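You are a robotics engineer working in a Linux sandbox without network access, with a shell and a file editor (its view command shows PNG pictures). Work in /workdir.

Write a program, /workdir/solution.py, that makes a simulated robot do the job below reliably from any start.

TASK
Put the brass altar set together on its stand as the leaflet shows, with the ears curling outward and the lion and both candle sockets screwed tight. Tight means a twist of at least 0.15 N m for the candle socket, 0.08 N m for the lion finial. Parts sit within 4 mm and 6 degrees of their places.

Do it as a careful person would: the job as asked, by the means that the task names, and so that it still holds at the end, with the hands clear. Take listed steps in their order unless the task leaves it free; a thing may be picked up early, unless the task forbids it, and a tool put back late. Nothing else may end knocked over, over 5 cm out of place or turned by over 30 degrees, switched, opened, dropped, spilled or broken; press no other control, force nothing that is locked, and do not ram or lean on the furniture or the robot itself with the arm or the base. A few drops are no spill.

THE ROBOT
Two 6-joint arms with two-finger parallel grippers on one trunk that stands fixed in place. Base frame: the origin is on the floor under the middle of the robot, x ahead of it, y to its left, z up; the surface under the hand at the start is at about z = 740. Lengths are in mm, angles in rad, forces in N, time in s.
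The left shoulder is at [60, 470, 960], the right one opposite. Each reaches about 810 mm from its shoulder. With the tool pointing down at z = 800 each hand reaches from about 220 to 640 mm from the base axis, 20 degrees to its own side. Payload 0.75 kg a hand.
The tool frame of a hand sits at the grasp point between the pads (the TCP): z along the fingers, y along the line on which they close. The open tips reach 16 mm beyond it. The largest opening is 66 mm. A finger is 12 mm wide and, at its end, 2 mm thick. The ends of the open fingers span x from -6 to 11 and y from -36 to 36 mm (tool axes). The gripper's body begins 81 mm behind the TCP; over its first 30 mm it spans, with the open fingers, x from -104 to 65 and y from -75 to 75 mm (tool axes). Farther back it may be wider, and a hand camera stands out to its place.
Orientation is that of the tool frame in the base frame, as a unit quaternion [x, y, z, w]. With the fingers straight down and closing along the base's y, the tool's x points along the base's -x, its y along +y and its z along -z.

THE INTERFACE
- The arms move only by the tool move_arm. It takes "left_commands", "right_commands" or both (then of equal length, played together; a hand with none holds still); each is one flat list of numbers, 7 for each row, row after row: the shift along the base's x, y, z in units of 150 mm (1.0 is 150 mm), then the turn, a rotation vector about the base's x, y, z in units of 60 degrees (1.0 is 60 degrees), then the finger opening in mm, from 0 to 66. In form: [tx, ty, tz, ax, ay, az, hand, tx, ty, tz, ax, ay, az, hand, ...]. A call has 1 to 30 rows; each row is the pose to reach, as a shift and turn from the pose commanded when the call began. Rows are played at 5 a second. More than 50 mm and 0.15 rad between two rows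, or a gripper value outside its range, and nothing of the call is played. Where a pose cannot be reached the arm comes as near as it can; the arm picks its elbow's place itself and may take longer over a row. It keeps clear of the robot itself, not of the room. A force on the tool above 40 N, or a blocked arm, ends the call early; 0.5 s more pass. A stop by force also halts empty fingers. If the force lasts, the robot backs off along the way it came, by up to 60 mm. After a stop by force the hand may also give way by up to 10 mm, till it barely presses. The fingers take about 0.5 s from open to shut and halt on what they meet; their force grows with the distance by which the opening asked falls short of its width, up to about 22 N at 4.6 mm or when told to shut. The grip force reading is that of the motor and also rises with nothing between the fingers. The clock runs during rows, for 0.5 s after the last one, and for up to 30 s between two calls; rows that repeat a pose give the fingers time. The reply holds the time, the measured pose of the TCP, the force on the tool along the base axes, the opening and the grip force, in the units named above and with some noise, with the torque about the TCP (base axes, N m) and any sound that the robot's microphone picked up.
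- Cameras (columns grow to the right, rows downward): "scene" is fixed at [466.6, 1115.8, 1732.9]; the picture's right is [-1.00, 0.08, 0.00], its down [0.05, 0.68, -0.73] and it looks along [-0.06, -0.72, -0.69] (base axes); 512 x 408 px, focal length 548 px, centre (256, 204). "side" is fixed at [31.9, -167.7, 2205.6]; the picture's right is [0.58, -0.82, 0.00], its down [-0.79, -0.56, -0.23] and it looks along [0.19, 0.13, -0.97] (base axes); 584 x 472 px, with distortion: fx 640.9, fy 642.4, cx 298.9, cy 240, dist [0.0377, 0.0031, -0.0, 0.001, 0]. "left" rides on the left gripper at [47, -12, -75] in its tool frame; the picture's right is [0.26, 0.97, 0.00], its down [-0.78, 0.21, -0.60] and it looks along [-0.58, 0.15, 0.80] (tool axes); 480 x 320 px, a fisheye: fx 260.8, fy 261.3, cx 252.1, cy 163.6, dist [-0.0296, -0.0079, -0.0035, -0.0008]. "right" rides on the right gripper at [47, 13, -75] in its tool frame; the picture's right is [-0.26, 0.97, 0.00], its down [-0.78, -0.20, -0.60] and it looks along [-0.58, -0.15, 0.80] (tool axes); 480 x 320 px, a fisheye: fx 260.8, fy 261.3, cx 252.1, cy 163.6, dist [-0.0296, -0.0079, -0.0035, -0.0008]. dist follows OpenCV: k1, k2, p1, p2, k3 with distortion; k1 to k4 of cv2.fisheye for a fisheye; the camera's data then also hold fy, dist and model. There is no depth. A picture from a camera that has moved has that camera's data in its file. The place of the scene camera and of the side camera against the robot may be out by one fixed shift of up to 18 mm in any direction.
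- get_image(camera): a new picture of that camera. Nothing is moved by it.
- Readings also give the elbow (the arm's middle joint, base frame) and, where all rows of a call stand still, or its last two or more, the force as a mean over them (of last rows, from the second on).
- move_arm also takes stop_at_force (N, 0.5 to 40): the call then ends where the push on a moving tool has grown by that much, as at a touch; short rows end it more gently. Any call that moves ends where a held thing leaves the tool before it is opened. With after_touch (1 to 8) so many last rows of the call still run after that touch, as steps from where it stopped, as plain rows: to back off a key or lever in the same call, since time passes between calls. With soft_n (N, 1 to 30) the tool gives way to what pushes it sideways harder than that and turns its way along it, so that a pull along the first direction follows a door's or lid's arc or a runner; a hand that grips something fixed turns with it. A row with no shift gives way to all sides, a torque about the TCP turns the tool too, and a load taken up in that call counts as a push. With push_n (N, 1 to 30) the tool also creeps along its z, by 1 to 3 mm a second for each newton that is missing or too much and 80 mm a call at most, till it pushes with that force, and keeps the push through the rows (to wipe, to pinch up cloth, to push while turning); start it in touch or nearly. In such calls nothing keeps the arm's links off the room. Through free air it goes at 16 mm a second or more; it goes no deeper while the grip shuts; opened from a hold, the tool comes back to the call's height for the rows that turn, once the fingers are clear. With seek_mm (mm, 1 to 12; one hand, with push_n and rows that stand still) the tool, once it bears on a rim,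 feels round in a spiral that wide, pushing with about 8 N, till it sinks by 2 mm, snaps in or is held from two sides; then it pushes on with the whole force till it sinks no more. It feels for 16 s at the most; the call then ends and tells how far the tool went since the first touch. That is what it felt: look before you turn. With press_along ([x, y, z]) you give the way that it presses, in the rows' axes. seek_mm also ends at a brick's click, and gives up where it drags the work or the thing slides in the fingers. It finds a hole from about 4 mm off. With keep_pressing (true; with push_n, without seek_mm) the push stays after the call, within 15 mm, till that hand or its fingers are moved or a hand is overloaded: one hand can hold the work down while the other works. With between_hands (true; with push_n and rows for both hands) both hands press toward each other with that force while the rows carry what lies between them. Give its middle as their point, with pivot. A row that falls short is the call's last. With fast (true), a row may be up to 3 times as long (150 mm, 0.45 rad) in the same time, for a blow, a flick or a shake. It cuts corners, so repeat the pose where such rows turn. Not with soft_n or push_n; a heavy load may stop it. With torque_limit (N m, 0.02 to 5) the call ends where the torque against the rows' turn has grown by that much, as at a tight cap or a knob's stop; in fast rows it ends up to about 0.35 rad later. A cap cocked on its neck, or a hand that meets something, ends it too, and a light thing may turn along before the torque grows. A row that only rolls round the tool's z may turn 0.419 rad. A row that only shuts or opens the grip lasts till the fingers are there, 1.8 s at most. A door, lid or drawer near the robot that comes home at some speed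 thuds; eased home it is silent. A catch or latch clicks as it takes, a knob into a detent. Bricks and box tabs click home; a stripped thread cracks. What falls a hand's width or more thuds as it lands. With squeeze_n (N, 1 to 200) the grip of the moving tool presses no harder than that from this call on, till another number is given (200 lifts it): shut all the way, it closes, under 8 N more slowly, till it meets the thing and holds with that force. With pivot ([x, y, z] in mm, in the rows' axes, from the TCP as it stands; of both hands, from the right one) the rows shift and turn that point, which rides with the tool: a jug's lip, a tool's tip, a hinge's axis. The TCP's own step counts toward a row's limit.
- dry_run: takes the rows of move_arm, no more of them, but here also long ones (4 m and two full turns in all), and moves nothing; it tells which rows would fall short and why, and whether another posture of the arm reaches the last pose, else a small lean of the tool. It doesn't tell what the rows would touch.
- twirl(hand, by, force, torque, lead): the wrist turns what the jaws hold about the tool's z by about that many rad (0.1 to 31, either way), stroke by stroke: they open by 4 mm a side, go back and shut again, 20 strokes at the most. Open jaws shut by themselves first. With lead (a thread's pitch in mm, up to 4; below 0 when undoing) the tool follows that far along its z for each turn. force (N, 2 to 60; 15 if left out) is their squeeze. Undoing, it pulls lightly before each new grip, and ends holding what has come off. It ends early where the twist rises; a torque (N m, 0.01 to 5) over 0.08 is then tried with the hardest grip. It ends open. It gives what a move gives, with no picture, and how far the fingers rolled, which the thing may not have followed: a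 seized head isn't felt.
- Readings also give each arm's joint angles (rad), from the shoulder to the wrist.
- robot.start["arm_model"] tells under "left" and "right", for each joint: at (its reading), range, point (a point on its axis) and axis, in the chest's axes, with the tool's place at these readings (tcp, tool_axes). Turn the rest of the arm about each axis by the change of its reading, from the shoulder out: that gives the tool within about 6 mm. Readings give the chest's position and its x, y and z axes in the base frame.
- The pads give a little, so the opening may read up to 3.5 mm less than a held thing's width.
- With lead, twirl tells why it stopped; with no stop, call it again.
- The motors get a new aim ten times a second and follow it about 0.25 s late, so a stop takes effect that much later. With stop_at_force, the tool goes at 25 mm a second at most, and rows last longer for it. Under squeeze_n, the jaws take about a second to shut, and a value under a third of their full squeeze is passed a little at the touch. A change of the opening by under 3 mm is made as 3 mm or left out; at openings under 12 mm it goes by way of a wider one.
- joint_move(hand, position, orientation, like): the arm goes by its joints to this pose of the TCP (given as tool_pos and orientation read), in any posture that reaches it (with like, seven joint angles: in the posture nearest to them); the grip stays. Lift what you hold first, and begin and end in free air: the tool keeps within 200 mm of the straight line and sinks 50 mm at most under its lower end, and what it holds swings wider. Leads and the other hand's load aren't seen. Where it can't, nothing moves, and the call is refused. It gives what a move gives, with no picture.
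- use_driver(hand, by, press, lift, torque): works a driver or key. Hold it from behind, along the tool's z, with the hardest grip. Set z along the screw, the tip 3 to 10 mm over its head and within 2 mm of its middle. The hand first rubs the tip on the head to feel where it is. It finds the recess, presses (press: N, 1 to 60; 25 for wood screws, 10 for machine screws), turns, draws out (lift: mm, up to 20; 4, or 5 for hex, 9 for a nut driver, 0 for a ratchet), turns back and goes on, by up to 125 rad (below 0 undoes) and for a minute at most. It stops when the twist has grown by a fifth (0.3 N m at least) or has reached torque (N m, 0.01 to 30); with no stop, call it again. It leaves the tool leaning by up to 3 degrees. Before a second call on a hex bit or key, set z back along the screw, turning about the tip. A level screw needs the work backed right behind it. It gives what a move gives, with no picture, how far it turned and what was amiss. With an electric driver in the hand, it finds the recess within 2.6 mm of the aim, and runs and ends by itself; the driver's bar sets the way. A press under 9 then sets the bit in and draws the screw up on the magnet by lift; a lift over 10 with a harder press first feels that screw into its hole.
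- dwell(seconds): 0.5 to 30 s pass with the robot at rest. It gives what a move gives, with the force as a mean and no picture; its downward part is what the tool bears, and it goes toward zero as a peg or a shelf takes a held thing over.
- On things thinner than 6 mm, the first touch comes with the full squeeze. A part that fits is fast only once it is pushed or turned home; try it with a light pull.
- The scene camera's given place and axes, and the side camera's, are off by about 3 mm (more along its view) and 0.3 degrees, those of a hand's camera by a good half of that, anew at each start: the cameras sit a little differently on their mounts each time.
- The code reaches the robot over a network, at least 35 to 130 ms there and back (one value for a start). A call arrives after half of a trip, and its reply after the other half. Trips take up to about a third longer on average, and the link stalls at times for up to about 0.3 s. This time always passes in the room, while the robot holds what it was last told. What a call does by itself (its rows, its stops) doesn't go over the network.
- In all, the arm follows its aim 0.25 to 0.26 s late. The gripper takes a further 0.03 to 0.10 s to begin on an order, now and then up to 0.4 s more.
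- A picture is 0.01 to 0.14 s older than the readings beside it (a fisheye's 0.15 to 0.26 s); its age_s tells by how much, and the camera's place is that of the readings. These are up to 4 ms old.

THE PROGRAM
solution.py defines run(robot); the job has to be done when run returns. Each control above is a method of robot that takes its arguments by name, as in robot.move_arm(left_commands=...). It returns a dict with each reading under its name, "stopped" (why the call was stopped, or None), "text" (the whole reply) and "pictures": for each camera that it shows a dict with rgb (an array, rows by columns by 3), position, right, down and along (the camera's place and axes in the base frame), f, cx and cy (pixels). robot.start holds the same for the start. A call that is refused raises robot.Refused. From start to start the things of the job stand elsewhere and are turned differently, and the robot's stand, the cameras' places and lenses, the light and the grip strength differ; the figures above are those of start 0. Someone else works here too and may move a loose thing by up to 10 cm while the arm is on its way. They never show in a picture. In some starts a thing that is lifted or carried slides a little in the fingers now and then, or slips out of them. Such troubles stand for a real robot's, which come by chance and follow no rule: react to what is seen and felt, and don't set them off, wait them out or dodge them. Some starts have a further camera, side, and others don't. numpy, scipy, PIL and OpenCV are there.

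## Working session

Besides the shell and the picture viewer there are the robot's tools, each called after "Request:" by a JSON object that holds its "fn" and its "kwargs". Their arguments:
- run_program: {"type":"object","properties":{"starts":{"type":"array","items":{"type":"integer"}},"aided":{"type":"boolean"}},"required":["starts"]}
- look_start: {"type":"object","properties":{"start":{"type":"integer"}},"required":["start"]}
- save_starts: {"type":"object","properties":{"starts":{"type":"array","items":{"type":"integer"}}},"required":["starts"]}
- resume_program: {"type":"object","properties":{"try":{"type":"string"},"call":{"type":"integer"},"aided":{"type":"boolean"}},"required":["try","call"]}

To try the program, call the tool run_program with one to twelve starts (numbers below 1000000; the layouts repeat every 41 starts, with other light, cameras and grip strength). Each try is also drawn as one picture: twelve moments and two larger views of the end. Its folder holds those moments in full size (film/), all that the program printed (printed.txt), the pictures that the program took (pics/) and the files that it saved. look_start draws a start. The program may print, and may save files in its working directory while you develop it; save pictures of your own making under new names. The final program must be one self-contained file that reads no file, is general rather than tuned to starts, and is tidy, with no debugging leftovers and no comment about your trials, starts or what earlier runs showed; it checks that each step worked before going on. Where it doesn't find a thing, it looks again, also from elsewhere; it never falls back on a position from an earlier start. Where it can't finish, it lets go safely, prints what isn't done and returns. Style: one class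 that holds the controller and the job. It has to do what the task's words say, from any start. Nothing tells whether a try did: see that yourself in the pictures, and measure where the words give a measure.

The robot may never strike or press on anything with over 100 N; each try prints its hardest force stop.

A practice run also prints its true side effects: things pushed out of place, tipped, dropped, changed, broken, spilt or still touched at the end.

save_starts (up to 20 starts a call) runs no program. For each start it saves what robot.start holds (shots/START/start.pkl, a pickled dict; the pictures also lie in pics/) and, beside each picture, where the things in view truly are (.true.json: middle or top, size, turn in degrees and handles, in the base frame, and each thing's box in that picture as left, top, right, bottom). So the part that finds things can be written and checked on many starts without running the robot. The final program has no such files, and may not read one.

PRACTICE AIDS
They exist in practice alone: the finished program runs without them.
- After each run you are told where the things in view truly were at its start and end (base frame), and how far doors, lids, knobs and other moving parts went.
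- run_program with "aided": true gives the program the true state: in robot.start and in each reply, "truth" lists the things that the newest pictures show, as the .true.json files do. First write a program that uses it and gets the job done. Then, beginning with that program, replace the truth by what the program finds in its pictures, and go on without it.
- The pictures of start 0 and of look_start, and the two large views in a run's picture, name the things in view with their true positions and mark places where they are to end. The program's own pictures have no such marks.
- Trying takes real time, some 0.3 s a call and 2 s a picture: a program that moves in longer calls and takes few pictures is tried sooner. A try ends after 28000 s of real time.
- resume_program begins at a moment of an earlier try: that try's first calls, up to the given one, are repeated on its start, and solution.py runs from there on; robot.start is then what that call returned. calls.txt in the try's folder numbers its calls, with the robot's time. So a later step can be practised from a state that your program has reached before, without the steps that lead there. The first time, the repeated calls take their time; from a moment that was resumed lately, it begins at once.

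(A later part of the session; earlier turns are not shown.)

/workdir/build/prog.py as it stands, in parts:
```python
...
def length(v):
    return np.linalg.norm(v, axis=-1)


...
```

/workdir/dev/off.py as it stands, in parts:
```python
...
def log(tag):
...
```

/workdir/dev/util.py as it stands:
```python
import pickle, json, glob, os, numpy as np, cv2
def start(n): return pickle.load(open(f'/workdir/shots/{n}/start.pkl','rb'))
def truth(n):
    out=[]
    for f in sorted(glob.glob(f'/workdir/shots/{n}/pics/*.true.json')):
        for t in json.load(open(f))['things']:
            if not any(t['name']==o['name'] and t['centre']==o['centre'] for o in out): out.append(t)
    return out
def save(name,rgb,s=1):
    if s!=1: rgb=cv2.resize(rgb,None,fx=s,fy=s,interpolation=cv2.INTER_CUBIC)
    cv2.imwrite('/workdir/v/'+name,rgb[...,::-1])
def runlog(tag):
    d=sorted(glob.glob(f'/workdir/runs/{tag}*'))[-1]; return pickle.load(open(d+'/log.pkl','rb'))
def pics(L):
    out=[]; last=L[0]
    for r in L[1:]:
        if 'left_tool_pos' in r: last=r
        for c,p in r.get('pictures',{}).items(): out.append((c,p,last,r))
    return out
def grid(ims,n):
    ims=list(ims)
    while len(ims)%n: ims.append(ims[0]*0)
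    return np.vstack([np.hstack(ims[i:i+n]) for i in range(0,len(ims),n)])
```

```bash
cd /workdir; cat src/f_plan.py
```

```text
    # ------------------------------------------------------------ planning

    def solids(self, without=()):
        """The solids of the things that stand about."""
        return self.ghosts + [entry for thing in self.things for entry in placed(thing.form.solids, thing.T)
                              if not (thing.lost or thing.holder or any(thing is other for other in without))]

    @contextlib.contextmanager
    def supposing(self, ghosts):
        """Plans as if these solids stood there already."""
        self.ghosts = list(ghosts)
        yield
        self.ghosts = []

    def fixed_solids(self, arm, parked=False):
        """The table, the robot's platform and the other arm, as it stands or at its rest."""
        other = self.other(arm)
        links = self.links(other, REST * MIRROR[other.hand] if parked else None)
        limbs = [(links[5] @ at(-20, 0, -105), np.array([88, 78, 122]), 30)]
        limbs += [(links[link] @ at(z=150), np.array([55, 55, 195]), 55) for link in (1, 2)]
        return [solid(2000, 2000, 0, TABLE_Z)] + ROBOT_SOLIDS + limbs

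    def free_space(self, T, balls, solids):
        """For each pose, how far balls that ride on it are from the solids and from things that aren't of the job."""
        cells = np.rint((carry(T, balls[:, :3]) - np.r_[GRID[0, 0], TABLE_Z + CELL]) / (2 * CELL)).astype(int)
        room = self.room[tuple(np.moveaxis(np.clip(cells, 0, np.array(self.room.shape) - 1), -1, 0))]
        return np.minimum(clearance(T, balls, solids), (room - balls[:, 3] - CELL).min(-1))

    def strain(self, arm, P, load=0.0, limit=LIFTING):
        """How awkward tool poses are for an arm's joints, and for its shoulder's motor under a load."""
        q = self.joints(arm, P)
        ends = (ramp(q - LOWER, *MARGINS[0]) + ramp(UPPER - q, *MARGINS[1])).sum(-1) + ramp(wrist_lead(q), 65, 100)
        if load > 0.2:
            ends = ends + ramp(limit - weight_torques(q, load)[..., 1], 0, limit - LIFTING + 1.4)
        return 1.5 * ends + 2 * ramp(q[..., 4], 7 * DEG, 28 * DEG) + 0.15 * q[..., 3] ** 2 + 0.03 * q[..., 5] ** 2

    def crowding(self, arm, P, opening, thing, bases):
        """How closely the arm passes other things at these tool poses; the fingers may be near the thing's bases."""
        fixed, others = self.fixed_solids(arm, True), self.solids([thing, *bases])
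        below = [entry for base in bases for entry in placed(base.form.solids, base.T)]
        cost = 2 * ramp(self.free_space(P, GRIPPER_BALLS, fixed + others + below), 3, 25)
        rows = np.flatnonzero(np.isfinite(cost))
        P, fingers = P[rows], finger_balls(opening)
        links = self.links(arm, self.joints(arm, P))
        cost[rows] += (2 * ramp(self.free_space(P, fingers, others + fixed[1:]), 1.5, 14)
                       + 0.5 * ramp(clearance(P, fingers, below + fixed[:1]), 0, 5)
                       + sum(ramp(self.free_space(links[link], balls, fixed + others + below), 8, 35)
                             for link, balls in LINK_BALLS))
        return cost

    def grip_costs(self, arm, thing, places, holds, rise, bases=(), keep=24, limit=LIFTING):
        """The cost of each hold at each place, and of the way up from it, for each of the places' like turns."""
        P = places[:, None] @ np.array([hold.T for hold in holds])[:, None]
        stages = [(0, 0), (rise + 20, 0), (35, 35), (17, 17)] + [(h, 0) for h in np.arange(25, rise + 10, 30)]
        cost = self.strain(arm, P, thing.form.kg, limit)
        for stage in stages[1:3]:
            rows = np.isfinite(cost)
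            cost[rows] = np.maximum(cost[rows], self.strain(arm, raised(P[rows], *stage)))
        cost[cost > np.sort(cost, -1)[..., min(keep, cost.shape[-1]) - 1, None]] = np.inf
        widths, worst = np.array([hold.width for hold in holds])[:, None], np.zeros(cost.shape)
        for width, stage in itertools.product(np.unique(widths), stages):
            rows = np.isfinite(cost + worst) & (widths == width)
            if rows.any():
                worst[rows] = np.maximum(worst[rows], self.crowding(arm, raised(P[rows], *stage), opening_for(width),
                                                                    thing, bases))
        return cost + worst

    def goal(self, seat):
        if seat.base is None:
            return seat.T
        return (seat.base.thing.T if seat.base.thing else self.goal(seat.base)) @ seat.T

    def turns_at(self, seat, thing):
        """The ways in which a thing may be turned in a seat."""
        count = 24 if thing.form.thread and seat.base else thing.form.turns
        return at(yaw=np.arange(count) * 2 * np.pi / count)

    def bases_of(self, seat):
        """The things under a seat."""
        bases = [] if seat.base is None else [seat.base.thing] + self.bases_of(seat.base)
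        return bases + [s.thing for s in self.seats if seat.base is s.base and s.done and s.T[2, 3] < seat.T[2, 3]]

    def pick_costs(self, arm, thing):
        places = thing.T @ at(yaw=np.arange(thing.form.turns) * 2 * np.pi / thing.form.turns)
        bases, rise = (self.bases_of(thing.seat), thing.seat.rise) if thing.seat else ([], 15)
        bases = bases + [self.rack] * (not self.rack.lost and thing.kind in ("ear", "candle"))
        return self.grip_costs(arm, thing, places[None], thing.form.holds, rise, bases)[0], places

    def seat_costs(self, arm, thing, seat, holds):
        places = self.goal(seat) @ self.turns_at(seat, thing)
        return self.grip_costs(arm, thing, places[None], holds, seat.rise, self.bases_of(seat), limit=LOWERING)[0]

    @staticmethod
    def grip_on(thing):
        """The hold in which a thing truly is."""
        return Rec(T=inverse(thing.T), width=thing.holder.hold.width)

    def spare_places(self, thing, count):
        """Poses at which a thing could be set down on the table."""
        form = thing.form
        cells = GRID[::2, ::2][self.bare > form.mesh.radius + 15]
        cells = cells[(cells[:, 0] > 240) & (length(cells - (400, 0)) < 520)]
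        cells = cells[self.rng.permutation(len(cells))[:12 * count]]
        apart = clearance(at(*cells.T, TABLE_Z + 10), np.zeros((1, 4)), self.solids([thing]), 150.0)
        cells = cells[apart > form.footing + 22][:count]
        rests = np.array(form.rests[:3 if form.turns == 1 else 1])
        yaws = self.rng.uniform(0, 2 * np.pi, len(cells))
        return at(*cells.T, TABLE_Z, yaws) @ rests[self.rng.integers(len(rests), size=len(cells))]

    def relay_costs(self, thing, holds):
        """Places on the table, and what each hold costs each arm there."""
        places = self.spare_places(thing, 60 if thing.form.turns > 2 else 240)
        turned = places[:, None] @ at(yaw=np.arange(thing.form.turns) * 2 * np.pi / thing.form.turns)
        costs = [self.grip_costs(arm, thing, turned, holds, 15, keep=2).min(2) for arm in self.arms]
        return places, np.stack(costs, 1)

    def swap_costs(self, thing, holds):
        """Poses in the air, and for each pair of a left and a right hold the best pose to change hands and its cost."""
        count = 1500
        poses = pose(self.rng.uniform((280, -200, 860), (560, 250, 1060), (count, 3)),
                     Rotation.from_quat(self.rng.normal(size=(count, 4))).as_rotvec())
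        tools, solids = np.array([hold.T for hold in holds]), self.solids([thing])
        costs = []
        for arm in self.arms:
            P = poses @ tools[:, None]
            cost = self.strain(arm, P)
            cost[cost > 1.5] = np.inf
            rows = np.isfinite(cost)
            cost[rows] += self.strain(arm, raised(P[rows], 0, 45)) + ramp(self.free_space(
                P[rows], np.r_[GRIPPER_BALLS[::2], finger_balls(30)[::4]], solids + self.fixed_solids(arm)[:-3]), 35, 40)
            costs.append(cost + 0.004 * (poses[:, 2, 3] - 860))
        balls = [np.r_[GRIPPER_BALLS + [0, 0, 0, 10], finger_balls(opening_for(hold.width)), finger_balls(hold.width)]
                 for hold in holds]
        spots = [carry(hold.T, b[:, :3]) for hold, b in zip(holds, balls)]
        total, best = np.full((2, len(holds), len(holds)), np.inf)
        for h, k in itertools.product(range(len(holds)), repeat=2):
            both = costs[0][h] + costs[1][k]
            if tools[h, :3, 2] @ tools[k, :3, 2] < 0.2 and both.min() < 3:
                apart = (cdist(spots[h], spots[k]) - balls[h][:, 3:] - balls[k][:, 3]).min()
                total[h, k], best[h, k] = both.min() + ramp(apart, 3, 10), both.argmin()
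        return poses[np.where(np.isfinite(total), best, 0).astype(int)], total

    def pinches(self, thing, count=2500):
        """The best of many level pinches across a lying thing. It may turn in them, so they only serve to drag it."""
        points = carry(thing.T, thing.form.mesh.V[::3])
        ahead, pitch = self.rng.uniform(-16, 16, count), self.rng.uniform(-50, 50, count) * DEG
        spots = at(*points.mean(0) + 2 * UP, self.rng.uniform(0, 2 * np.pi, count)) @ at(ahead)
        local = carry(inverse(spots), points)
        across = np.ma.array(local[..., 1], mask=abs(local[..., 0]) > 7)
        low, high = across.min(1).filled(0), across.max(1).filled(0)
        P = spots @ at(y=(low + high) / 2) @ pose(turn=np.outer(pitch, (0, 1, 0))) @ DOWN @ at(-2.5, 0, -12)
        own = np.where(abs(high - low - 31) < 24, 0.5 + abs(ahead) / 16, np.inf)
        holds = []
        for arm in self.arms:
            cost = own + self.strain(arm, P)
            rows = np.argsort(cost)[:300]
            cost = cost[rows] + self.crowding(arm, P[rows], 62, thing, [])
            holds += [Rec(T=inverse(thing.T) @ P[k], width=round(high[k] - low[k]), cost=own[k])
                      for k in rows[np.argsort(cost)[:min(8, np.isfinite(cost).sum())]]]
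        return holds

    def slide_leg(self, thing, ends, ghosts):
        """The best way to drag a thing straight along the table, to where it can be lifted."""
        form, count, lies = thing.form, 400, lean_of(thing.T) > 0.1
        moves = at(*self.rng.uniform(-260, 260, (2, count)), 0, self.rng.normal(0, 40 if lies else 15, count) * DEG)
        places = about(pose(thing.T[:3, 3]), moves) @ thing.T
        ways = np.array([between(thing.T, place, np.linspace(0, 1, 16)) for place in places])
        cells = np.rint((ways[:, -1, :2, 3] - GRID[0, 0]) / (2 * CELL)).astype(int)
        space = self.free_space(ways[:, 1:], form.balls, self.solids([thing]) + ROBOT_SOLIDS).min(1)
        keep = (space > 5) & (self.bare[tuple(np.clip(cells, 0, np.array(self.bare.shape) - 1).T)] > 45)
        ways, turns = ways[keep], at(yaw=np.arange(form.turns) * 2 * np.pi / form.turns)
        holds, legs = self.pinches(thing) if lies else form.drags, [Rec(cost=np.inf)]
        if not (holds and len(ways)):
            return legs[0]
        with self.supposing(ghosts):
            onward = np.min([self.grip_costs(arm, thing, ways[:, -1, None] @ turns, form.holds, 15).min(2) + end
                             for arm, end in zip(self.arms, ends)], (0, 2))
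        onward += (RELAY_COST + ramp(space[keep], 5, 20) + 0.005 * length(moves[keep, :3, 3])
                   + abs(yaw_of(moves[keep])) * (0.5 if lies else 2))
        for arm, turn in itertools.product(self.arms, turns[:1] if lies else turns):
            costs = self.grip_costs(arm, thing, ways[:, ::5] @ turn, holds, -10, limit=DRAGGING).max(2)
            costs += onward[:, None] + [hold.cost + self.shun(thing, arm, hold) for hold in holds]
            for p, h in np.argwhere(costs <= costs.min(initial=1e3))[:1]:
                legs.append(Rec(cost=costs[p, h], arm=arm, hold=holds[h], slide=(turn, ways[p, -1])))
        return min(legs, key=lambda leg: leg.cost)

    def shun(self, thing, arm, hold):
        """The cost of a grip for the times that it has failed."""
        return 0.7 * sum(entry[0] is thing and entry[1] is arm and entry[2] is hold for entry in self.shunned)

    def plan(self, thing, seat, relay=True, ghosts=()):
        """The cheapest way for a thing to its seat: straight, or with changes of grip on the table or in the air.
        Gives the cost and the first leg: its arm and hold, and the seat, or the pose and hold to change hands in.
        Without a seat, the thing is to go to a place on the table where it can be taken in spite of the ghosts."""
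        holds = list(thing.form.holds)
        own = np.array([hold.cost for hold in holds])
        if thing.holder:
            holds.append(self.grip_on(thing))
            own, picks = np.r_[own, np.inf], np.full((2, len(holds)), np.inf)
            picks[HANDS.index(thing.holder.hand), -1] = 0
        else:
            picks = np.array([self.pick_costs(arm, thing)[0].min(1) + own for arm in self.arms])
        picks += [[self.shun(thing, arm, hold) for hold in holds] for arm in self.arms]
        ends = np.array([self.seat_costs(arm, thing, seat, holds).min(1) if seat else np.full(len(holds), np.inf)
                         for arm in self.arms])
        a, h = np.unravel_index(np.argmin(picks + ends), picks.shape)
        legs = [Rec(cost=picks[a, h] + ends[a, h], arm=self.arms[a], hold=holds[h], seat=seat)]
        if relay and legs[0].cost > RELAY_COST + 1.5:
            with self.supposing(ghosts):
                places, there = self.relay_costs(thing, holds)
            poses, swaps = self.swap_costs(thing, holds)
            swaps = np.array([swaps, swaps.T]) + (RELAY_COST if seat and thing.form.kg < 0.2 else np.inf)
            way = RELAY_COST + 0.002 * length(places[:, :3, 3] - self.where(thing)[:3, 3])
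            onward = ends if seat else np.zeros(ends.shape)
            for _ in range(3):
                by_table = there + (way + (there + own + onward).min((1, 2)))[:, None, None]
                by_air = swaps + (own + onward[::-1])[:, None]
                onward = np.minimum(onward, np.minimum(by_table.min(0, initial=np.inf), by_air.min(2)))
            if len(places):
                p, a, h = np.unravel_index(np.argmin(by_table + picks), by_table.shape)
                spot = Rec(kind=thing.kind, base=None, T=places[p], rise=0.0, play=2.0, rest=0.0)
                legs.append(Rec(cost=by_table[p, a, h] + picks[a, h], arm=self.arms[a], hold=holds[h], seat=spot))
            a, h, k = np.unravel_index(np.argmin(by_air + picks[..., None]), by_air.shape)
            legs.append(Rec(cost=by_air[a, h, k] + picks[a, h], arm=self.arms[a], hold=holds[h],
                            swap=(poses[(h, k)[::1 - 2 * a]], holds[k])))
            if not (thing.holder or thing.seat) and (thing.form.kg > 0.2 or lean_of(thing.T) > 1) and picks.min() > 2:
                legs.append(self.slide_leg(thing, own + onward, ghosts))
        return min(legs, key=lambda leg: leg.cost)

    def best_stroke(self, seat):
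        """The arm, the hold and the falling yaws, 5 degrees apart, of the best stroke for screwing a part."""
        thing, options = seat.thing, []
        yaws = -np.arange(144) * 5 * DEG
        places = pose(thing.T[:3, 3]) @ at(yaw=yaws)
        for arm in self.arms:
            costs = self.grip_costs(arm, thing, places[None, :72], thing.form.thread.holds, -10, self.bases_of(seat), 72)
            for hold, cost in zip(thing.form.thread.holds, np.tile(costs[0], 2)):
                smooth = np.r_[False, abs(np.diff(self.joints(arm, places @ hold.T), axis=0)).max(1) < 16 * DEG]
                for limit in (1.5, 2.5, 4.0):
                    first = 0
                    for k in range(144):
                        if cost[k] > limit or not smooth[k]:
                            first = k + 1
                        elif k - first >= 8:
                            options.append((30 / (k - first) + 0.35 * limit + 2 * hold.cost, arm, hold, yaws[first:k + 1]))
        if not options:
            raise RuntimeError(f"no hand can turn the {thing.kind}")
        return min(options, key=lambda option: option[0])[1:]

    def route(self, arm, q, opening):
        """The shortest of some ways to these joint angles that keeps clear of everything, and its room to spare.
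        An empty hand keeps high; a load stays low."""
        balls = np.r_[GRIPPER_BALLS, finger_balls(arm.gap if arm.held else max(opening, arm.gap))]
        if arm.held:
            balls = np.r_[balls, np.c_[carry(arm.held.T, arm.held.form.balls[:, :3]), arm.held.form.balls[:, 3]]]
        solids, lift = self.solids() + self.fixed_solids(arm), np.array([0, -1, 0.15, 0, 0.85, 0]) * DEG
        ways = [[arm.q + a * lift, q + b * lift] for a, b in itertools.product((0, 3, 6, 10, 15, 22, 30), repeat=2)]
        ways += [[end + self.rng.uniform(0, 35) * lift + self.rng.normal(0, size, 6) * [4, 6, 12, 10, 15, 15] * DEG
                  for end in (arm.q, q)] for size in np.linspace(0.3, 2, 120)]
        ways = [np.array([arm.q, *np.clip(way, *ROOMY), q]) for way in ways]
        best = (-np.inf, None)
        for stops in sorted(ways, key=lambda way: length(np.diff(way, axis=0) * [3, 3, 2, 1, 1, 0.5]).sum()):
            count = np.ceil(length(np.diff(stops, axis=0) * [3, 3, 2, 1, 1, 0.6]) / (6 * DEG)).astype(int) + 1
            way = np.concatenate([np.linspace(*ends, n) for *ends, n in zip(stops, stops[1:], count)])
            links = self.links(arm, way)
            space = np.min([self.free_space(links[link], b, solids) for link, b in LINK_BALLS + [(5, balls)]]
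                           + [wrist_lead(way) - 45], 0)
            height = (carry(links[5], balls[:, :3])[..., 2] - balls[:, 3]).min(1) - TABLE_Z
            first, last = (length(links[5][:, :3, 3] - links[5][end, :3, 3]) for end in (0, -1))
            spare = space + 3 - np.minimum(np.minimum(space[0] + 0.15 * first, space[-1] + 0.15 * last), 28)
            if not arm.held:
                wanted = np.minimum(np.minimum(height[0] + 0.6 * first, height[-1] + 0.6 * last), 190)
                spare = np.minimum(spare, 0.05 * (height - wanted + 30))
            best = max(best, (spare.min() + 3 * min(space.min() - min(space[0], space[-1], 3), 0), stops[1:]),
                       key=lambda entry: entry[0])
            if best[0] >= 0:
                break
        return best

    def travel(self, arm, q, opening=None):
        opening = arm.opening if opening is None else opening
        spare, stops = self.route(arm, q, opening)
        if spare < -3: self.say("travel spare", round(spare, 1))  # dev
        if spare < -20:
            raise RuntimeError(f"the {arm.hand} arm has no free way")
        if self.swing(arm, stops, 24.0 if arm.held else 36.0, opening=opening):
            raise RuntimeError(f"the {arm.hand} arm was stopped on its way")

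    def other(self, arm):
        return self.arms[arm is self.arms[0]]

    def park(self, arm):
        if abs(arm.q - REST * MIRROR[arm.hand]).max() > 6 * DEG:
            self.travel(arm, REST * MIRROR[arm.hand])

    def viewpoint(self, arm, points, shunned=(), steep=0.0, nearest=140.0):
        """Joint angles, with a free way there, at which an arm's camera shows some points well: from across the
        shunned lines of sight, and with a sight that falls by about so much. None if there are none."""
        count, middle = 8000, np.mean(points, 0)
        sight = unit(self.rng.normal(size=(count, 3)))
        sight[:, 2] = -abs(sight[:, 2])
        far = self.rng.uniform(nearest, nearest + 300, count)
        right = unit(cross(sight, self.rng.normal(size=(count, 3))))
        eye = pose(middle - far[:, None] * sight)
        eye[:, :3, :3] = np.stack([right, cross(sight, right), sight], -1)
        P = eye @ pose(turn=(-14 * DEG, 0, 0)) @ inverse(arm.mount)
        q = self.joints(arm, P)
        cost = 0.5 * self.strain(arm, P) + far / 80 + 4 * (sight[:, 2] + steep) ** 2
        cost[((q < ROOMY[0]) | (q > ROOMY[1])).any(1)] = np.inf
        cost += sum(3 * (sight @ line) ** 2 for line in shunned)
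        order = np.argsort(cost)[:500]
        order = order[np.isfinite(cost[order])]
        P, eye, cost = P[order], eye[order, :3, 3], cost[order]
        solids, q = self.solids() + self.fixed_solids(arm), self.joints(arm, P)
        links, other = self.links(arm, q), self.other(arm)
        for link, balls in LINK_BALLS + [(5, np.r_[GRIPPER_BALLS, finger_balls(66)])]:
            cost += ramp(self.free_space(links[link], balls, solids), 25, 40)
        balls = np.r_[GRIPPER_BALLS, finger_balls(other.gap)]
        spots = carry(self.tool(other), balls[:, :3])
        for point in points:
            rays = unit(eye - point)
            reach = np.clip((spots - point) @ rays.T, 0, 500)
            miss = length((spots - point)[:, None] - reach[..., None] * rays) - balls[:, 3:]
            marks = pose(point + rays[:, None] * np.arange(16, 220, 6)[:, None])
            hidden = (miss.min(0) < 1) | (clearance(marks, np.zeros((1, 4)), self.solids(), 5.0).min(1) < 0)
            cost += 6.0 * hidden / len(points)
        return next((q[k] for k in np.argsort(cost)[:6] if np.isfinite(cost[k]) and self.route(arm, q[k], 66)[0] > -8),
                    None)
```

```bash
cd /workdir; cat dev/said.py dev/strokes.py dev/ed.py; sed -n 1,140p dev/off.py; cat dev/sh.py
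```

```text
import sys,re
tag,a,b=sys.argv[1],int(sys.argv[2]),int(sys.argv[3]); pat=sys.argv[4] if len(sys.argv)>4 else ''
for l in open(f'/workdir/runs/{tag}/said.txt'):
    m=re.match(r'\[(\d+)\]|== (\d+)',l)
    if m and a<=int(m.group(1) or m.group(2))<=b and re.search(pat,l): print(re.sub(r'\s+',' ',l).strip()[:170])
import sys,re
tag,a,b=sys.argv[1],int(sys.argv[2]),int(sys.argv[3]); row=[]
def flush():
    global row
    if row:
        k=max(1,len(row)//9); print('   ',len(row),'steps:',' '.join(f'{t}:{w}/{f:.0f}' for t,w,f,g,z in row[k-1::k][-10:]),'gap',row[-1][3],'z',row[0][4],row[-1][4])
    row=[]
for l in open(f'/workdir/runs/{tag}/said.txt'):
    m=re.match(r'\[(\d+)\]',l)
    if not m or not a<=int(m.group(1))<=b: continue
    t=re.search(r'turned (\S+) twist (\S+) F (\S+) gap (\S+) z (\S+)',l)
    if t: row.append((t[1],t[2],float(t[3]),t[4],t[5]))
    elif 'stroke' in l or 'tight' in l: flush(); print(re.sub(r'\s+',' ',l).strip()[:120])
flush()
A,B,C,D,E,F,G=['/workdir/src/'+f for f in 'a_geom.py b_see.py c_arm.py d_parts.py e_job.py f_plan.py g_work.py'.split()]
def sub(p,a,b,n=1):
    s=open(p).read(); assert s.count(a)>=1,(p,a); open(p,'w').write(s.replace(a,b) if n==0 else s.replace(a,b,n))
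def swap(p,first,until,new):
    """Replaces the text from first up to (not including) until."""
    s=open(p).read(); i=s.index(first); j=len(s) if until is None else s.index(until,i+1); open(p,'w').write(s[:i]+new+s[j:])
import sys; sys.path[:0]=['/workdir/build','/workdir/dev']
from prog import *
from util import save, grid, truth, start
import glob, zlib
exec(open('/workdir/dev/wrap.py').read().split('def run(')[0])
NAMES={'altar stand':'stand','candlestick foot':'foot','brass baluster':'baluster','wax catcher':'catcher','brass sleeve':'sleeve','altar candle':'candle','brass incense burner':'burner','burner ear':'ear','burner lid':'lid','candle socket':'socket','lion finial':'lion'}
def folder(tag): return sorted(glob.glob(f'/workdir/runs/{tag}*'),key=len)[0] if not os.path.isdir(f'/workdir/runs/{tag}') else f'/workdir/runs/{tag}'
def log(tag):
    calls={}; seen={}
    with open(folder(tag)+'/log.pkl','rb') as f:
        while True:
            try: r=pickle.load(f)
            except Exception: break
            if r[0]=='call': calls[r[1]]=r[2:]
            else: seen[r[1]]=r[2:]
    return calls,seen
def unpack(r):
    r=dict(r); r['pictures']={c:{**p,'rgb':cv2.imdecode(p['rgb'],1)} for c,p in r['pictures'].items()}; return r
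class Replay:
    Refused=RuntimeError
    def __init__(s,calls,count=0): s.calls=calls; s.count=count; s.start=unpack(calls[min(calls)][2]); s.clock=0
    def __getattr__(s,name):
        if name in('f','old'): raise AttributeError
        def call(**k):
            s.count+=1; assert s.calls[s.count][0]==name,(s.count,name); return unpack(s.calls[s.count][2])
        return call
class Off(Dev):
    def mark(s,*a): pass
def state(tag,n):
    job=Off.__new__(Off); job.restore(zlib.decompress(open(f'{folder(tag)}/state_{n}.z','rb').read())); job.robot=Replay(log(tag)[0],n); return job
def surveyed(tag):
    job=Off(Replay(log(tag)[0])); return job,job.survey()
def compare(job,tr):
    st=job.things[0]; ts=[t for t in tr if t['name']=='altar stand'][0]
    d=np.array(ts['centre'])[:2]-st.T[:2,3]; out=f'shift {d.round(1)} dyaw {wrap(ts["yaw"]-yaw_of(st.T)/DEG,180):.2f} '
    for t in job.things[1:]:
        if t.lost: out+=f' {t.kind}:LOST'; continue
        c=[x for x in tr if NAMES[x['name']]==t.kind]
        if not c: continue
        V=t.form.mesh.V; mid=carry(job.where(t),(V.min(0)+V.max(0))/2)
        e=min((np.array(x['centre'])[:2]-mid[:2]-d for x in c),key=length)
        out+=f' {t.kind[:3]}:{length(e):.1f}'
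    return out
def overlay(p,bodies,s=2,colors=None):
    cam=read_camera(p); im=cv2.resize(np.array(p['rgb']),None,fx=s,fy=s,interpolation=cv2.INTER_CUBIC)
    e=visible_edges(cam,bodies,range(len(bodies)),2.5)
    if e is not None:
        for (u,v),b in zip(e.uv,e.body):
            cv2.circle(im,(int((u+.5)*s*4),int((v+.5)*s*4)),2 if s<3 else 4,(0,255,0) if bodies[b][0] in FINGERS[:0] or any(bodies[b][0] is f for f in FINGERS) else (255,0,255),-1,shift=2)
    return im
def shot(L,n,s=2,before=False,plain=False):
    calls,seen=L; p=list(unpack(calls[n][2])['pictures'].values())[0]
    if plain or n not in seen: im=cv2.resize(np.array(p['rgb']),None,fx=s,fy=s,interpolation=cv2.INTER_CUBIC)
    else:
        hand,T,F,th=seen[n]
        im=overlay(p,list(zip(FINGERS*2,F))+[(KINDS[k].mesh,b if before else a) for k,b,a,fit,held in th if b is not None or not before],s)
    cv2.putText(im,str(n),(5,18),0,.6,(255,255,0),2); return im
def topview(job,s=4):
    h=(job.room<1).sum(2)*8; im=np.zeros(h.shape+(3,),np.uint8); im[...,1]=np.clip(job.bare,0,60)*1.5+30*(job.bare>0); im[...,0]=np.clip(h*0.7+60*(h>0),0,255)
    im=cv2.resize(im,None,fx=s,fy=s,interpolation=cv2.INTER_NEAREST)
    for t in job.things:
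        if t.lost: continue
        P=carry(job.where(t),t.form.mesh.V); uv=((P[:,:2]-GRID[0,0])/8+.5)[:,::-1]*s
        cv2.polylines(im,[cv2.convexHull(uv.astype(np.int32))],True,(255,255,0),1)
    return np.ascontiguousarray(im[::-1,::-1])
PAL=np.array([(0,0,0),(255,220,0),(120,60,20),(255,0,0),(255,170,140),(60,60,60),(0,160,160),(0,0,255)])
def classes(cam): return np.clip(np.tensordot(cam.stuff/255,PAL,(0,0)),0,255).astype(np.uint8)
import re
def notes(r): return [l[:220] for l in r['text'].split('\n') if not re.match(r'(left|right)(_| joints allow)|clock|chest',l)]
def qof(r,h): return np.array(r[h+'_joint angles'])[JOINTS]*SENSE[h]
from off import *
L=log(sys.argv[1]); args=sys.argv[2:]; s=1; cols=4; kw={}
ns=[]
for a in args:
    if a.startswith('s='): s=float(a[2:])
    elif a.startswith('c='): cols=int(a[2:])
    elif a in('plain','before'): kw[a]=True
    elif '-' in a: lo,hi=map(int,a.split('-')); ns+=[n for n in L[0] if lo<=n<=hi and L[0][n][0]=='get_image']
    else: ns.append(int(a))
save('a.png',grid([shot(L,n,s,**kw) for n in ns],cols))
```

```bash
cd /workdir; cat src/b_see.py; cat src/c_arm.py
```

```text
from a_geom import *


# ---------------------------------------------------------------- outlines in pictures

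def stuff_maps(colour):
    """How much each pixel looks like each stuff, judged by its hue and brightness. Brass passes for pine, too."""
    def step(x):
        return 0.5 + 0.5 * np.tanh(x / 2)

    level, green, bright = np.log(colour + 12), colour[..., 1], colour.max(2)
    red, blue = level[..., 0] - level[..., 1], level[..., 2] - level[..., 1]
    table = (red < -0.12) & (blue > -0.15) & (green > 70)
    cast = np.median(blue[table]) if table.sum() > 2000 else 0.0
    sure = np.clip((bright - 15) / 35, 0.2, 1)  # the hue of a dark pixel is mostly grain
    red, blue = (red + 1.2 * cast) * sure, (blue - cast) * sure
    yellow = step((-blue - 0.19) / 0.04)
    pine = yellow * step((blue + 0.46) / 0.03) * step((red - 0.07) / 0.025) * step((205 - green) / 8)
    plain = 1 - yellow
    shine = plain * step((green - 238) / 5)
    teal = plain * step((-red - 0.15) / 0.03) * step((bright - 45) / 5)
    crimson = plain * step((red - 0.56) / 0.05)
    dark = (plain - teal) * step((62 - bright) / 5) * step((0.12 - red) / 0.03)
    wood = np.maximum(plain - crimson - dark, 0) * step((red - 0.02) / 0.04) * step((190 - green) / 20)
    maps = {BRASS: yellow - pine + 0.7 * shine, WOOD: wood, RED: crimson, PINE: yellow, DARK: dark, TEAL: teal}
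    return np.array([maps.get(stuff, 0 * red) * 255 for stuff in range(8)]).astype(np.uint8)


def read_camera(picture):
    """A hand camera's picture with its lens, its given pose, and what each pixel seems to show."""
    u, _, vt = np.linalg.svd(np.array([picture["right"], picture["down"], picture["along"]], float).T)
    given = pose(picture["position"])
    given[:3, :3] = u @ vt
    colour = cv2.GaussianBlur(np.asarray(picture["rgb"], np.float32), (0, 0), 0.6)
    black = cv2.morphologyEx((colour.max(2) < 5).astype(np.uint8), cv2.MORPH_OPEN, np.ones((5, 5)))
    return Rec(given=given, f=np.array([picture["f"], picture["fy"]], float), dist=picture["dist"], colour=colour,
               c=np.array([picture["cx"], picture["cy"]], float) - 0.5, stuff=stuff_maps(colour),
               valid=255 * cv2.erode(1 - black, np.ones((7, 7)), borderValue=0))


def sample(image, uv):
    """Bilinear values of an image at an array of pixels."""
    flat = uv.reshape(-1, 2).astype(np.float32)
    count = len(flat)
    flat = np.resize(flat, (count // 1024 + 1, 1024, 2))
    out = cv2.remap(image, flat, None, cv2.INTER_LINEAR, borderMode=cv2.BORDER_REPLICATE)
    return out.reshape(-1, *image.shape[2:])[:count].reshape(uv.shape[:-1] + image.shape[2:])


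def stuff_at(cam, stuff, uv):
    """How much the pixels look like the stuff that is named for each."""
    rows = cam.stuff.shape[1]
    spots = np.stack([uv[..., 0], np.clip(uv[..., 1], 0, rows - 1) + rows * np.asarray(stuff)], -1)
    return sample(cam.stuff.reshape(-1, cam.stuff.shape[2]), spots) / 255


def open_at(cam, uv):
    """Whether the pixels are in the picture and show something else than the dark robot."""
    return (sample(cam.valid, uv) == 255) & (stuff_at(cam, DARK, uv) < 0.5)


def some(rows, keep):
    return Rec(**{key: value[keep] for key, value in vars(rows).items()})


def visible_edges(cam, bodies, wanted, spacing=3.0):
    """The edge points of the wanted bodies that the camera should see, with the stuff on both of their sides."""
    found = []
    for index in wanted:
        m, T = bodies[index]
        middle = carry(T, m.middle)
        far = length(middle)
        if far < m.radius or np.arccos(middle[2] / far) - np.arcsin(m.radius / far) < 1.05:
            e = edge_points(m, T, spacing / cam.f[0])
            e.body, e.X, e.M = np.full(len(e.x), index), carry(T, e.x), e.normal @ T[:3, :3].T
            found.append(vars(e))
    if not found:
        return None
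    e = Rec(**{key: np.concatenate([f[key] for f in found]) for key in found[0]})
    e.uv = project(cam, e.X)
    e = some(e, (sample(cam.valid, e.uv) == 255) & (e.X[:, 2] > 5))
    e.size = length(e.X) / cam.f[0]
    depth, behind = first_hit(bodies, unit(e.X + e.M * (e.size * np.where(e.outline, 1.0, 0.2))[:, None]))
    e.outer = np.where(e.outline, behind, e.outer)
    e.step = project(cam, e.X + e.M * e.size[:, None]) - e.uv
    e.marked = (e.inner != e.outer) & (e.inner != STEEL)
    e = some(e, depth > length(e.X) - 1.0)
    return e if len(e.x) else None


def find_edges(cam, e, reach, lenient):
    """Looks across each edge point for the picture's edges: their offsets in pixels and how well they suit.
    An edge between other colours than were expected still counts by the lenient share."""
    offsets = np.arange(-reach - 2.5, reach + 2.6, 0.5)
    line = e.uv[:, None] + offsets[:, None] * e.step[:, None]
    along = unit(e.step)[:, None, ::-1] * [-1, 1]
    colour = sum(sample(cam.colour, line + k * along) for k in (-1.2, 0, 1.2)) / 3
    own = stuff_at(cam, e.inner[:, None], line)
    change = length(colour[:, 6:-4] - colour[:, 4:-6])
    strength = change / (12 + 0.12 * colour[:, 5:-5].mean(2))
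    within, beyond = np.maximum(own[:, :-10], own[:, 2:-8]), np.minimum(own[:, 10:], own[:, 8:-2])
    suits = np.where(e.marked[:, None], np.clip(within - beyond, lenient, 1), max(lenient, 0.4))
    dark = stuff_at(cam, DARK, line)
    suits = suits * np.where(((e.inner != DARK) & (e.outer != DARK))[:, None], 1 - 0.9 * dark[:, 10:], 1)
    score = suits * strength ** 2 / (strength ** 2 + 0.25) * (sample(cam.valid, line[:, 5:-5]) == 255)
    before, here, after = change[:, :-2], change[:, 1:-1], change[:, 2:]
    score = score[:, 1:-1] * ((here > before) & (here >= after))
    exact = offsets[6:-6] + 0.25 * (before - after) / np.minimum(before - 2 * here + after, -1e-3)
    best = np.argsort(-score, axis=1)[:, :4]
    e.scores = np.take_along_axis(score, best, 1)
    e.offsets = np.where(e.scores > 0, np.take_along_axis(exact, best, 1), 99.0)
    return e


def match(e, moved, sigma):
    """For each edge point, moved by so many pixels, the offset to its edge in the picture and the trust in it."""
    odds = e.scores * np.exp(-0.5 * ((e.offsets - moved[:, None]) / sigma[:, None]) ** 2)
    total = odds.sum(1) + 1e-9
    return (odds * e.offsets).sum(1) / total, (odds * e.scores).sum(1) / (total + 0.12)


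def support(cam, shape, T):
    """How well a picture bears out a mesh at a pose: the mean log odds, against chance, that it has its edges there."""
    e = visible_edges(cam, [(shape, inverse(cam.T) @ T)] + cam.bodies, [0], 2.0)
    if e is None:
        return 0.0
    find_edges(cam, e, 8, 0.3)
    near = (e.scores * np.exp(-0.5 * (e.offsets / 0.9) ** 2)).max(1)
    return np.log((near + 0.08) / (0.14 * e.scores.sum(1) + 0.08)).sum() / max(len(near), 30)


def contrast(cam, e, poses, gap):
    """For poses of a body in the camera's frame: the sum over its outline of its stuff inside less its stuff
    outside, and how many points of the outline are open to view."""
    inside, outside = (project(cam, carry(poses, e.x + e.normal * side)) for side in (-(min(gap, 3.0) + gap) / 2, gap))
    seen = open_at(cam, inside) & (sample(cam.valid, outside) == 255)
    return ((stuff_at(cam, e.inner, inside) - stuff_at(cam, e.inner, outside)) * seen).sum(-1), seen.sum(-1)


def best_pose(cams, shape, T, frame, reach, rng, rounds=4, tries=250):
    """The pose of a mesh, within a reach of twists in a frame, whose outline suits the pictures best; its score."""
    score = 0.0
    for k in range(rounds):
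        twists = rng.uniform(-1, 1, (tries, 6)) * reach * 0.45 ** k
        twists[0] = 0
        poses = about(frame, nudge(twists)) @ T
        lever = length(carry(T, shape.middle) - frame[:3, 3]) + shape.radius / 2
        coarse = (reach[:3].max() * lever + reach[3:].max()) * 0.45 ** k / 6
        total, seen, count = 0.0, 0.0, 0
        for cam in cams:
            back = inverse(cam.T)
            e = visible_edges(cam, [(shape, back @ T)] + cam.bodies, [0], 4.0)
            if e is not None and e.marked.sum() > 5:
                e = some(e, np.flatnonzero(e.marked)[::e.marked.sum() // 70 + 1])
                gain, points = contrast(cam, e, back @ poses, max(coarse, 1.5 * np.median(e.size)))
                total, seen, count = total + gain, seen + points, count + len(e.x)
        if not count:
            return T, 0.0
        scores = total / np.maximum(seen, 0.7 * np.max(seen) + 10)
        T, score = poses[scores.argmax()], scores.max()
        frame = about(frame, nudge(twists[scores.argmax()])) @ frame
    return T, score
from a_geom import *


# ---------------------------------------------------------------- the arms

SHOULDER = {"left": at(60, 470, 960), "right": at(60, -470, 960)}
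SENSE = {"left": np.array([-1, 1, 1, -1, 1, -1]), "right": np.ones(6)}  # makes both arms' joints turn alike
JOINTS = [0, 1, 3, 4, 5, 6]  # the readings that belong to a joint
LINKS = np.array([(0, 0, 0), (0, 0, 0), (59.55, 0, 300), (0, 0, 200), (0, 0, 100), (0, 0, 199.7)])
AXES = [2, 1, 1, 2, 1, 2]
LOWER = np.array([-3.054, -1.815, 0.2, -3.054, -1.832, -3.054])
UPPER = np.array([3.054, 1.221, 3.106, 3.054, 2.199, 3.054])
ROOMY = np.array([(-160, -90, 34, -160, 12, -165), (160, 66, 160, 160, 116, 165)]) * DEG  # for the ways between
MARGINS = np.array([[(5, 5, 12, 5, 5, 5), (20, 20, 36, 25, 20, 25)],  # the least and the easy way to each range's ends
                    [(5, 0.8, 20, 5, 3, 5), (20, 7, 35, 25, 15, 25)]]) * DEG
MASSES = [(1, 0.79, (21, 0, 227)), (2, 0.32, (0, 0, 106)), (3, 0.41, (0, 0, 51)), (4, 0.12, (-11, 0, 47)),
          (5, 0.59, (-23, 0, -91))]  # link, kg, centre
SAG = np.array([0, 0.165, 0.17, 0.55, 0.39, 0.1]) * DEG  # how far a joint gives for each N m
LIFTING, LOWERING, DRAGGING = 11.8, 13.6, 15.0  # N m of weight with which the shoulder's motor can do each
DOWN = pose(turn=(0, np.pi, 0))

# Balls (x, y, z, radius) round the gripper, a finger with its pad at y = 0, and the links.
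GRIPPER_BALLS = np.array(
    [(x, y, -97, 21) for x in (-14, 10) for y in range(-56, 57, 28)]
    + [(x, y, z, 19) for x in (-88, -64, -42) for y in (-9, 9) for z in (-98, -120)]
    + [(x, y, -82, 17) for x in (36, 50) for y in (-14, 14)]
    + [(0, 0, z, 40) for z in (-135, -165, -200)], float)
FINGER_BALLS = np.array(
    [(x, 1.2, 14.5, 1.7) for x in (0, 4, 8)] + [(x, 3, 7, 3.2) for x in (-2, 8)] + [(x, 5, -2, 4.5) for x in (-4, 9)]
    + [(x, 8.5, -14, 6.5) for x in (-6, 9)] + [(x, 13, -30, 9) for x in (-9, 10)]
    + [(x, 16, -49, 12) for x in (-11, 4, 19)] + [(x, 18, -68, 12) for x in (-5, 7)], float)
LINK_BALLS = [(1, np.array([(0, 0, 150, 45), (0, 0, 220, 45), (20, 0, 290, 50)], float)),
              (2, np.array([(0, 0, z, 36) for z in range(0, 300, 40)], float))]

# Joint angles of the right arm; the left arm's are their mirror image.
SURVEY = np.array([(-30, 10, 100, 40, 115, -15), (-5, -5, 110, 20, 85, -10), (-5, 20, 70, 5, 115, -65),
                   (10, 25, 65, 0, 100, -65), (5, -25, 125, -10, 70, -60), (50, -35, 130, -40, 75, -55),
                   (60, 25, 70, 5, 85, 45), (45, 20, 80, 30, 70, 55), (45, -10, 115, 15, 70, 35)]) * DEG
REST = np.array([-10, -48, 118, 0, 100, 0]) * DEG
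MIRROR = {"left": np.array([-1, 1, 1, -1, 1, -1]), "right": np.ones(6)}


def frames(base, q):
    """The six links' poses for joint angles (or rows of them); the last is the tool's."""
    out, T = [], base
    for offset, axis, angle in zip(LINKS, AXES, np.moveaxis(np.asarray(q, float), -1, 0)):
        step = np.zeros(angle.shape + (4, 4))
        i, j = (axis + 1) % 3, (axis + 2) % 3
        step[..., i, i] = step[..., j, j] = np.cos(angle)
        step[..., j, i], step[..., i, j] = np.sin(angle), -np.sin(angle)
        step[..., axis, axis], step[..., :3, 3], step[..., 3, 3] = 1, offset, 1
        T = T @ step
        out.append(T)
    return out


def joints_for(T, flip):
    """Joint angles for tool poses in the shoulder's frame, with the wrist bent one way (1) or the other (-1)."""
    wrist = T[..., :3, 3] - LINKS[5, 2] * T[..., :3, 2]
    upper, fore, crook = length(LINKS[2]), LINKS[3, 2] + LINKS[4, 2], np.arctan2(LINKS[2, 0], LINKS[2, 2])
    cosine = (length(wrist) ** 2 - upper ** 2 - fore ** 2) / (2 * upper * fore)
    bend = np.arccos(np.clip(cosine, -1, 1))
    waist = np.arctan2(wrist[..., 1], wrist[..., 0])
    shoulder = (np.arctan2(length(wrist[..., :2]), wrist[..., 2]) - crook
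                - np.arctan2(fore * np.sin(bend), upper + fore * np.cos(bend)))
    slope = shoulder + bend + crook
    x = np.stack([np.cos(waist) * np.cos(slope), np.sin(waist) * np.cos(slope), -np.sin(slope)], -1)
    y = np.stack([-np.sin(waist), np.cos(waist), 0 * waist], -1)
    M = np.stack([x, y, cross(x, y)], -2) @ T[..., :3, :3]
    return np.stack([waist, shoulder, bend + crook, np.arctan2(flip * M[..., 1, 2], flip * M[..., 0, 2]),
                     flip * np.arccos(np.clip(M[..., 2, 2], -1, 1)),
                     np.arctan2(flip * M[..., 2, 1], -flip * M[..., 2, 0])], -1)


def wrist_lead(q):
    """How far the wrist is in front of the shoulder's upright axis."""
    return 300 * (np.sin(q[..., 1]) + np.sin(q[..., 1] + q[..., 2])) + LINKS[2, 0] * np.cos(q[..., 1])


def joint_twists(links):
    """The twist in the base frame that each joint gives, as columns."""
    axes = np.array([T[:3, axis] for T, axis in zip(links, AXES)])
    return np.c_[axes, cross(np.array([T[:3, 3] for T in links]), axes)].T


def weight_torques(q, load):
    """The torques (N m) of the arm's weight and of a load (kg) at the tool."""
    links = frames(np.eye(4), q)
    torques = np.zeros(np.shape(q))
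    for link, kg, centre in MASSES + [(5, load, (0, 0, 0))]:
        spot = links[link][..., :3, :3] @ centre + links[link][..., :3, 3]
        for j in range(link + 1):
            moment = cross(spot - links[j][..., :3, 3], -9.81e-3 * kg * UP)
            torques[..., j] += (moment * links[j][..., :3, AXES[j]]).sum(-1)
    return torques


def friction_band(torques):
    """How far each joint trails its aim when it slides."""
    return (np.array([0.25, 0.18, 0.28, 0.16, 0.14, 0.26]) + [0, 0.08, 0.06, 0, 0.05, 0] * abs(torques)) * DEG


def finger_balls(gap):
    one = FINGER_BALLS + [0, gap / 2, 0, 0]
    return np.r_[one, one * [1, -1, 1, 1]]


def solid(a, b, z0, z1, corner=0.0, x=0.0, y=0.0):
    """An upright box with rounded corners: its pose, half sizes and corner radius."""
    return at(x, y, (z0 + z1) / 2), np.array([a, b, (z1 - z0) / 2]), corner


def drum(r, z0, z1, x=0.0, y=0.0):
    return solid(r, r, z0, z1, r, x, y)


def placed(solids, T):
    return [(T @ place, half, corner) for place, half, corner in solids]


ROBOT_SOLIDS = [solid(200, 604, 798, 834, x=-16), solid(110, 150, 834, 1600, x=-130),
                drum(62, 834, 1010, 60, 470), drum(62, 834, 1010, 60, -470)]


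def clearance(T, balls, solids, cap=40.0):
    """For each pose, the least distance (up to cap) between balls that ride on it and the solids."""
    shape, T = T.shape[:-2], T.reshape(-1, 4, 4)
    least = np.full(len(T), cap)
    middle = (balls[:, :3].min(0) + balls[:, :3].max(0)) / 2
    radius = (length(balls[:, :3] - middle) + balls[:, 3]).max()
    centres = T[:, :3, :3] @ middle + T[:, :3, 3]
    for place, half, corner in solids:
        back = inverse(place)
        near = np.flatnonzero(length(np.maximum(abs(carry(back, centres)) - half, 0)) < radius + least)
        if len(near):
            x, y, z = np.moveaxis(abs((back @ T[near])[:, :3] @ np.c_[balls[:, :3], np.ones(len(balls))].T), 1, 0)
            x, y, z = x - (half[0] - corner), y - (half[1] - corner), z - half[2]
            flat = np.hypot(np.maximum(x, 0), np.maximum(y, 0)) + np.minimum(np.maximum(x, y), 0) - corner
            far = np.hypot(np.maximum(flat, 0), np.maximum(z, 0)) + np.minimum(np.maximum(flat, z), 0)
            least[near] = np.minimum(least[near], (far - balls[:, 3]).min(1))
    return least.reshape(shape)
```

```bash
cd /workdir/dev; export OMP_NUM_THREADS=1; python - <<'E'
from off import *
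calls,seen=log('024_start1')
last={}
for n in sorted(calls):
    name,k,r=calls[n]
    for t in r.get('truth') or []:
        key=t['name']
        if key in('altar stand',):
            c=np.array(t['centre'])
            if key not in last or length(c-last[key])>1.5:
                print(n,name,r.get('clock'),key,c,t['yaw']); last[key]=c
E
python said.py 024_start1 0 2000 '==|leg|SETB|lost|found|stopped|dragged'
```

```text
0 start 0.0 altar stand [558.  25. 755.] -90.0
74 move_arm 186.0 altar stand [556.  26. 755.] -89.0
75 move_arm 192.9 altar stand [522. -67. 755.] -84.0
== 38 t=67 cpu=34 burner
[38] leg foot right cost 6.56 pitch 68.0 width 6 slide
[49] dragged 0.62 [ 0.09 0.03 -0.05 -1.59 -0.34 0.02]
== 49 t=122 cpu=37 burner
[49] SETBACK no hand can bring the burner to its place
== 49 t=122 cpu=39 burner
[49] leg burner left cost 14.73 pitch 60.0 width 5 slide
[62] dragged 0.7 [ 0.05 -0.01 -3.09 -3.35 -22.38 0.06]
== 62 t=155 cpu=41 burner
[62] leg burner left cost 4.24 pitch 55.0 width 56
[63] SETBACK row 27 steps farther than a row can; nothing moved
== 63 t=155 cpu=42 burner
[63] leg burner left cost 4.94 pitch 55.0 width 56
[123] SETBACK the burner doesn't go in
== 124 t=294 cpu=65 burner
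[124] leg burner left cost 0.89 pitch 39.0 width 56
[131] lost sleeve [475.11 190.95 739.94]
[174] SETBACK the burner doesn't go in
[175] leg burner left cost 3.66 pitch 43.0 width 56 relay
[177] stopped: stopped in row 4 (left hand): the force on the tool passed its limit at 40 N (the readings
[177] SETBACK the left arm was stopped on its way
[177] leg burner left cost 3.63 pitch 43.0 width 56 relay
== 193 t=441 cpu=90 end
```

```bash
cd /workdir/dev; export OMP_NUM_THREADS=1; python said.py 024_start1 38 124 | head -50; python - <<'E'
from off import *
calls,seen=log('024_start1')
for n in range(70,80):
    name,k,r=calls[n]
    print(n,name,r.get('clock'),r.get('left_tool_pos'),r.get('left_ft_force'),len(k.get('left_commands',[]))//7,len(k.get('right_commands',[]))//7,[ (t['name'][:12],t['centre']) for t in r.get('truth') or [] if t['name'] in('altar stand','brass incense burner')])
E
python sh.py 024_start1 63-85 s=1 c=3
```

```text
== 38 t=67 cpu=34 burner
[38] leg foot right cost 6.56 pitch 68.0 width 6 slide
[40] near foot 0.59 0.79 moved [ 0.04 0.02 0. -0.11 0.17 0. ]
[42] at 0.59 off [ 0.08 0.16 -0.24 -0.08 0.67 -0.39]
[43] gap 5.2 of 6 moved [ 0.35 -1.58 0.56]
[45] slid [-0.24 0.46 -0.08 -1.93 -0.6 -0.32] F [ 7.25 2.68 -6.02] gap 5.2
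[49] dragged 0.62 [ 0.09 0.03 -0.05 -1.59 -0.34 0.02]
== 49 t=122 cpu=37 burner
[49] SETBACK no hand can bring the burner to its place
== 49 t=122 cpu=39 burner
[49] leg burner left cost 14.73 pitch 60.0 width 5 slide
[52] near burner 0.74 0.69 moved [-0. -0.02 -0.14 -0.18 0.26 0.01]
[54] at 0.62 off [-0.16 -0.42 0.47 -5.95 2.48 -3.33]
[57] gap 5.9 of 5 moved [-1.7 -1.37 1.4 ]
[58] slid [ 0.05 -0.32 -1.05 -4.05 -8.31 3.59] F [ 9.09 -2.94 -4.61] gap 5.2
[62] dragged 0.7 [ 0.05 -0.01 -3.09 -3.35 -22.38 0.06]
== 62 t=155 cpu=41 burner
[62] leg burner left cost 4.24 pitch 55.0 width 56
[63] SETBACK row 27 steps farther than a row can; nothing moved
== 63 t=155 cpu=42 burner
[63] leg burner left cost 4.94 pitch 55.0 width 56
[66] near burner 0.71 0.85 moved [ 0.03 -0.02 0.04 0.29 0.07 0.03]
[69] at 0.63 off [ 0.39 -0.01 0.37 -1.27 0.93 -0.14]
[71] gap 55.6 of 56 moved [ 1.72 -2.14 -0.18]
[73] held 0.65 in hand [-0.45 0.3 -0.41 -0.96 -0.78 -0.73] gap 55.6
[77] shifted burner -0.06 0.34 [-1.97 19.7 -3.07 0.08 -0.42 6.54]
[82] view 0.55 0.27 211.0 cos 0.23 changed [-0.09 -0.36 -0.36]
[84] hover [-0.33 1.13 0.74] lean 0.3
[86] lowered off [-0.19 -0.32 0.5 2.5 0.34 7.46] F [2.64 0.35 7. ] proof 0.59
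[94] view 0.67 0.18 266.0 cos 0.4 changed [-0.09 -0.39 -0.01]
[96] hover [-1.48 -0.2 0.4 ] lean 0.1
[98] lowered off [-0.22 -0.21 0.16 2.02 -0.41 7.53] F [-3.07 2.72 3.2 ] proof 0.68
[106] view 0.7 0.07 170.0 cos 0.29 changed [-0.66 -0.18 -0.16]
[108] hover [-0.28 -0.5 2.53] lean 0.3
[110] lowered off [-0.09 -0.27 0.46 1.87 0.53 7.51] F [0.92 0.47 4.05] proof 0.67
[118] view 0.68 0.22 239.0 cos 0.29 changed [0.16 0.09 0.15]
[120] hover [0.09 0.61 1.28] lean 0.3
[122] lowered off [ 0.24 -0.25 0.12 2.82 0.19 7.76] F [-4.62 4.78 2.68] proof 0.71
[123] SETBACK the burner doesn't go in
== 124 t=294 cpu=65 burner
[124] leg burner left cost 0.89 pitch 39.0 width 56
70 move_arm 174.4 [662.0, 216.2, 832.7] [7.0, -5.1, -3.2] 4 0 [('altar stand', [558.0, 25.0, 755.0]), ('brass incens', [667.0, 209.0, 791.0])]
71 move_arm 175.8 [662.6, 218.4, 834.1] [4.6, -2.8, 0.6] 3 0 [('altar stand', [558.0, 25.0, 755.0]), ('brass incens', [668.0, 209.0, 792.0])]
72 move_arm 178.1 [661.5, 218.6, 862.7] [1.6, -1.0, -10.1] 8 0 [('altar stand', [558.0, 25.0, 755.0]), ('brass incens', [666.0, 210.0, 820.0])]
73 get_image None None None 0 0 [('altar stand', [558.0, 25.0, 755.0]), ('brass incens', [666.0, 210.0, 821.0])]
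74 move_arm 186.0 [613.4, 202.3, 873.8] [-2.6, 2.6, -4.8] 30 0 [('altar stand', [556.0, 26.0, 755.0]), ('brass incens', [625.0, 220.0, 823.0])]
75 move_arm 192.9 [544.4, 68.3, 937.1] [-9.0, 5.0, -6.0] 30 0 [('altar stand', [522.0, -67.0, 755.0]), ('brass incens', [545.0, 35.0, 884.0])]
76 move_arm 196.6 [566.5, 36.5, 889.4] [0.1, 0.5, -5.0] 15 0 [('altar stand', [522.0, -67.0, 755.0]), ('brass incens', [559.0, 8.0, 834.0])]
77 get_image None None None 0 0 [('altar stand', [522.0, -67.0, 755.0]), ('brass incens', [559.0, 8.0, 834.0])]
78 move_arm 201.1 [558.4, 35.6, 883.8] [-11.8, 9.0, -5.2] 13 0 [('altar stand', [522.0, -67.0, 755.0]), ('brass incens', [556.0, 26.0, 825.0])]
79 move_arm 202.6 [560.2, 35.4, 890.7] [5.1, -2.2, -7.1] 4 0 [('altar stand', [522.0, -67.0, 755.0]), ('brass incens', [559.0, 26.0, 832.0])]
```

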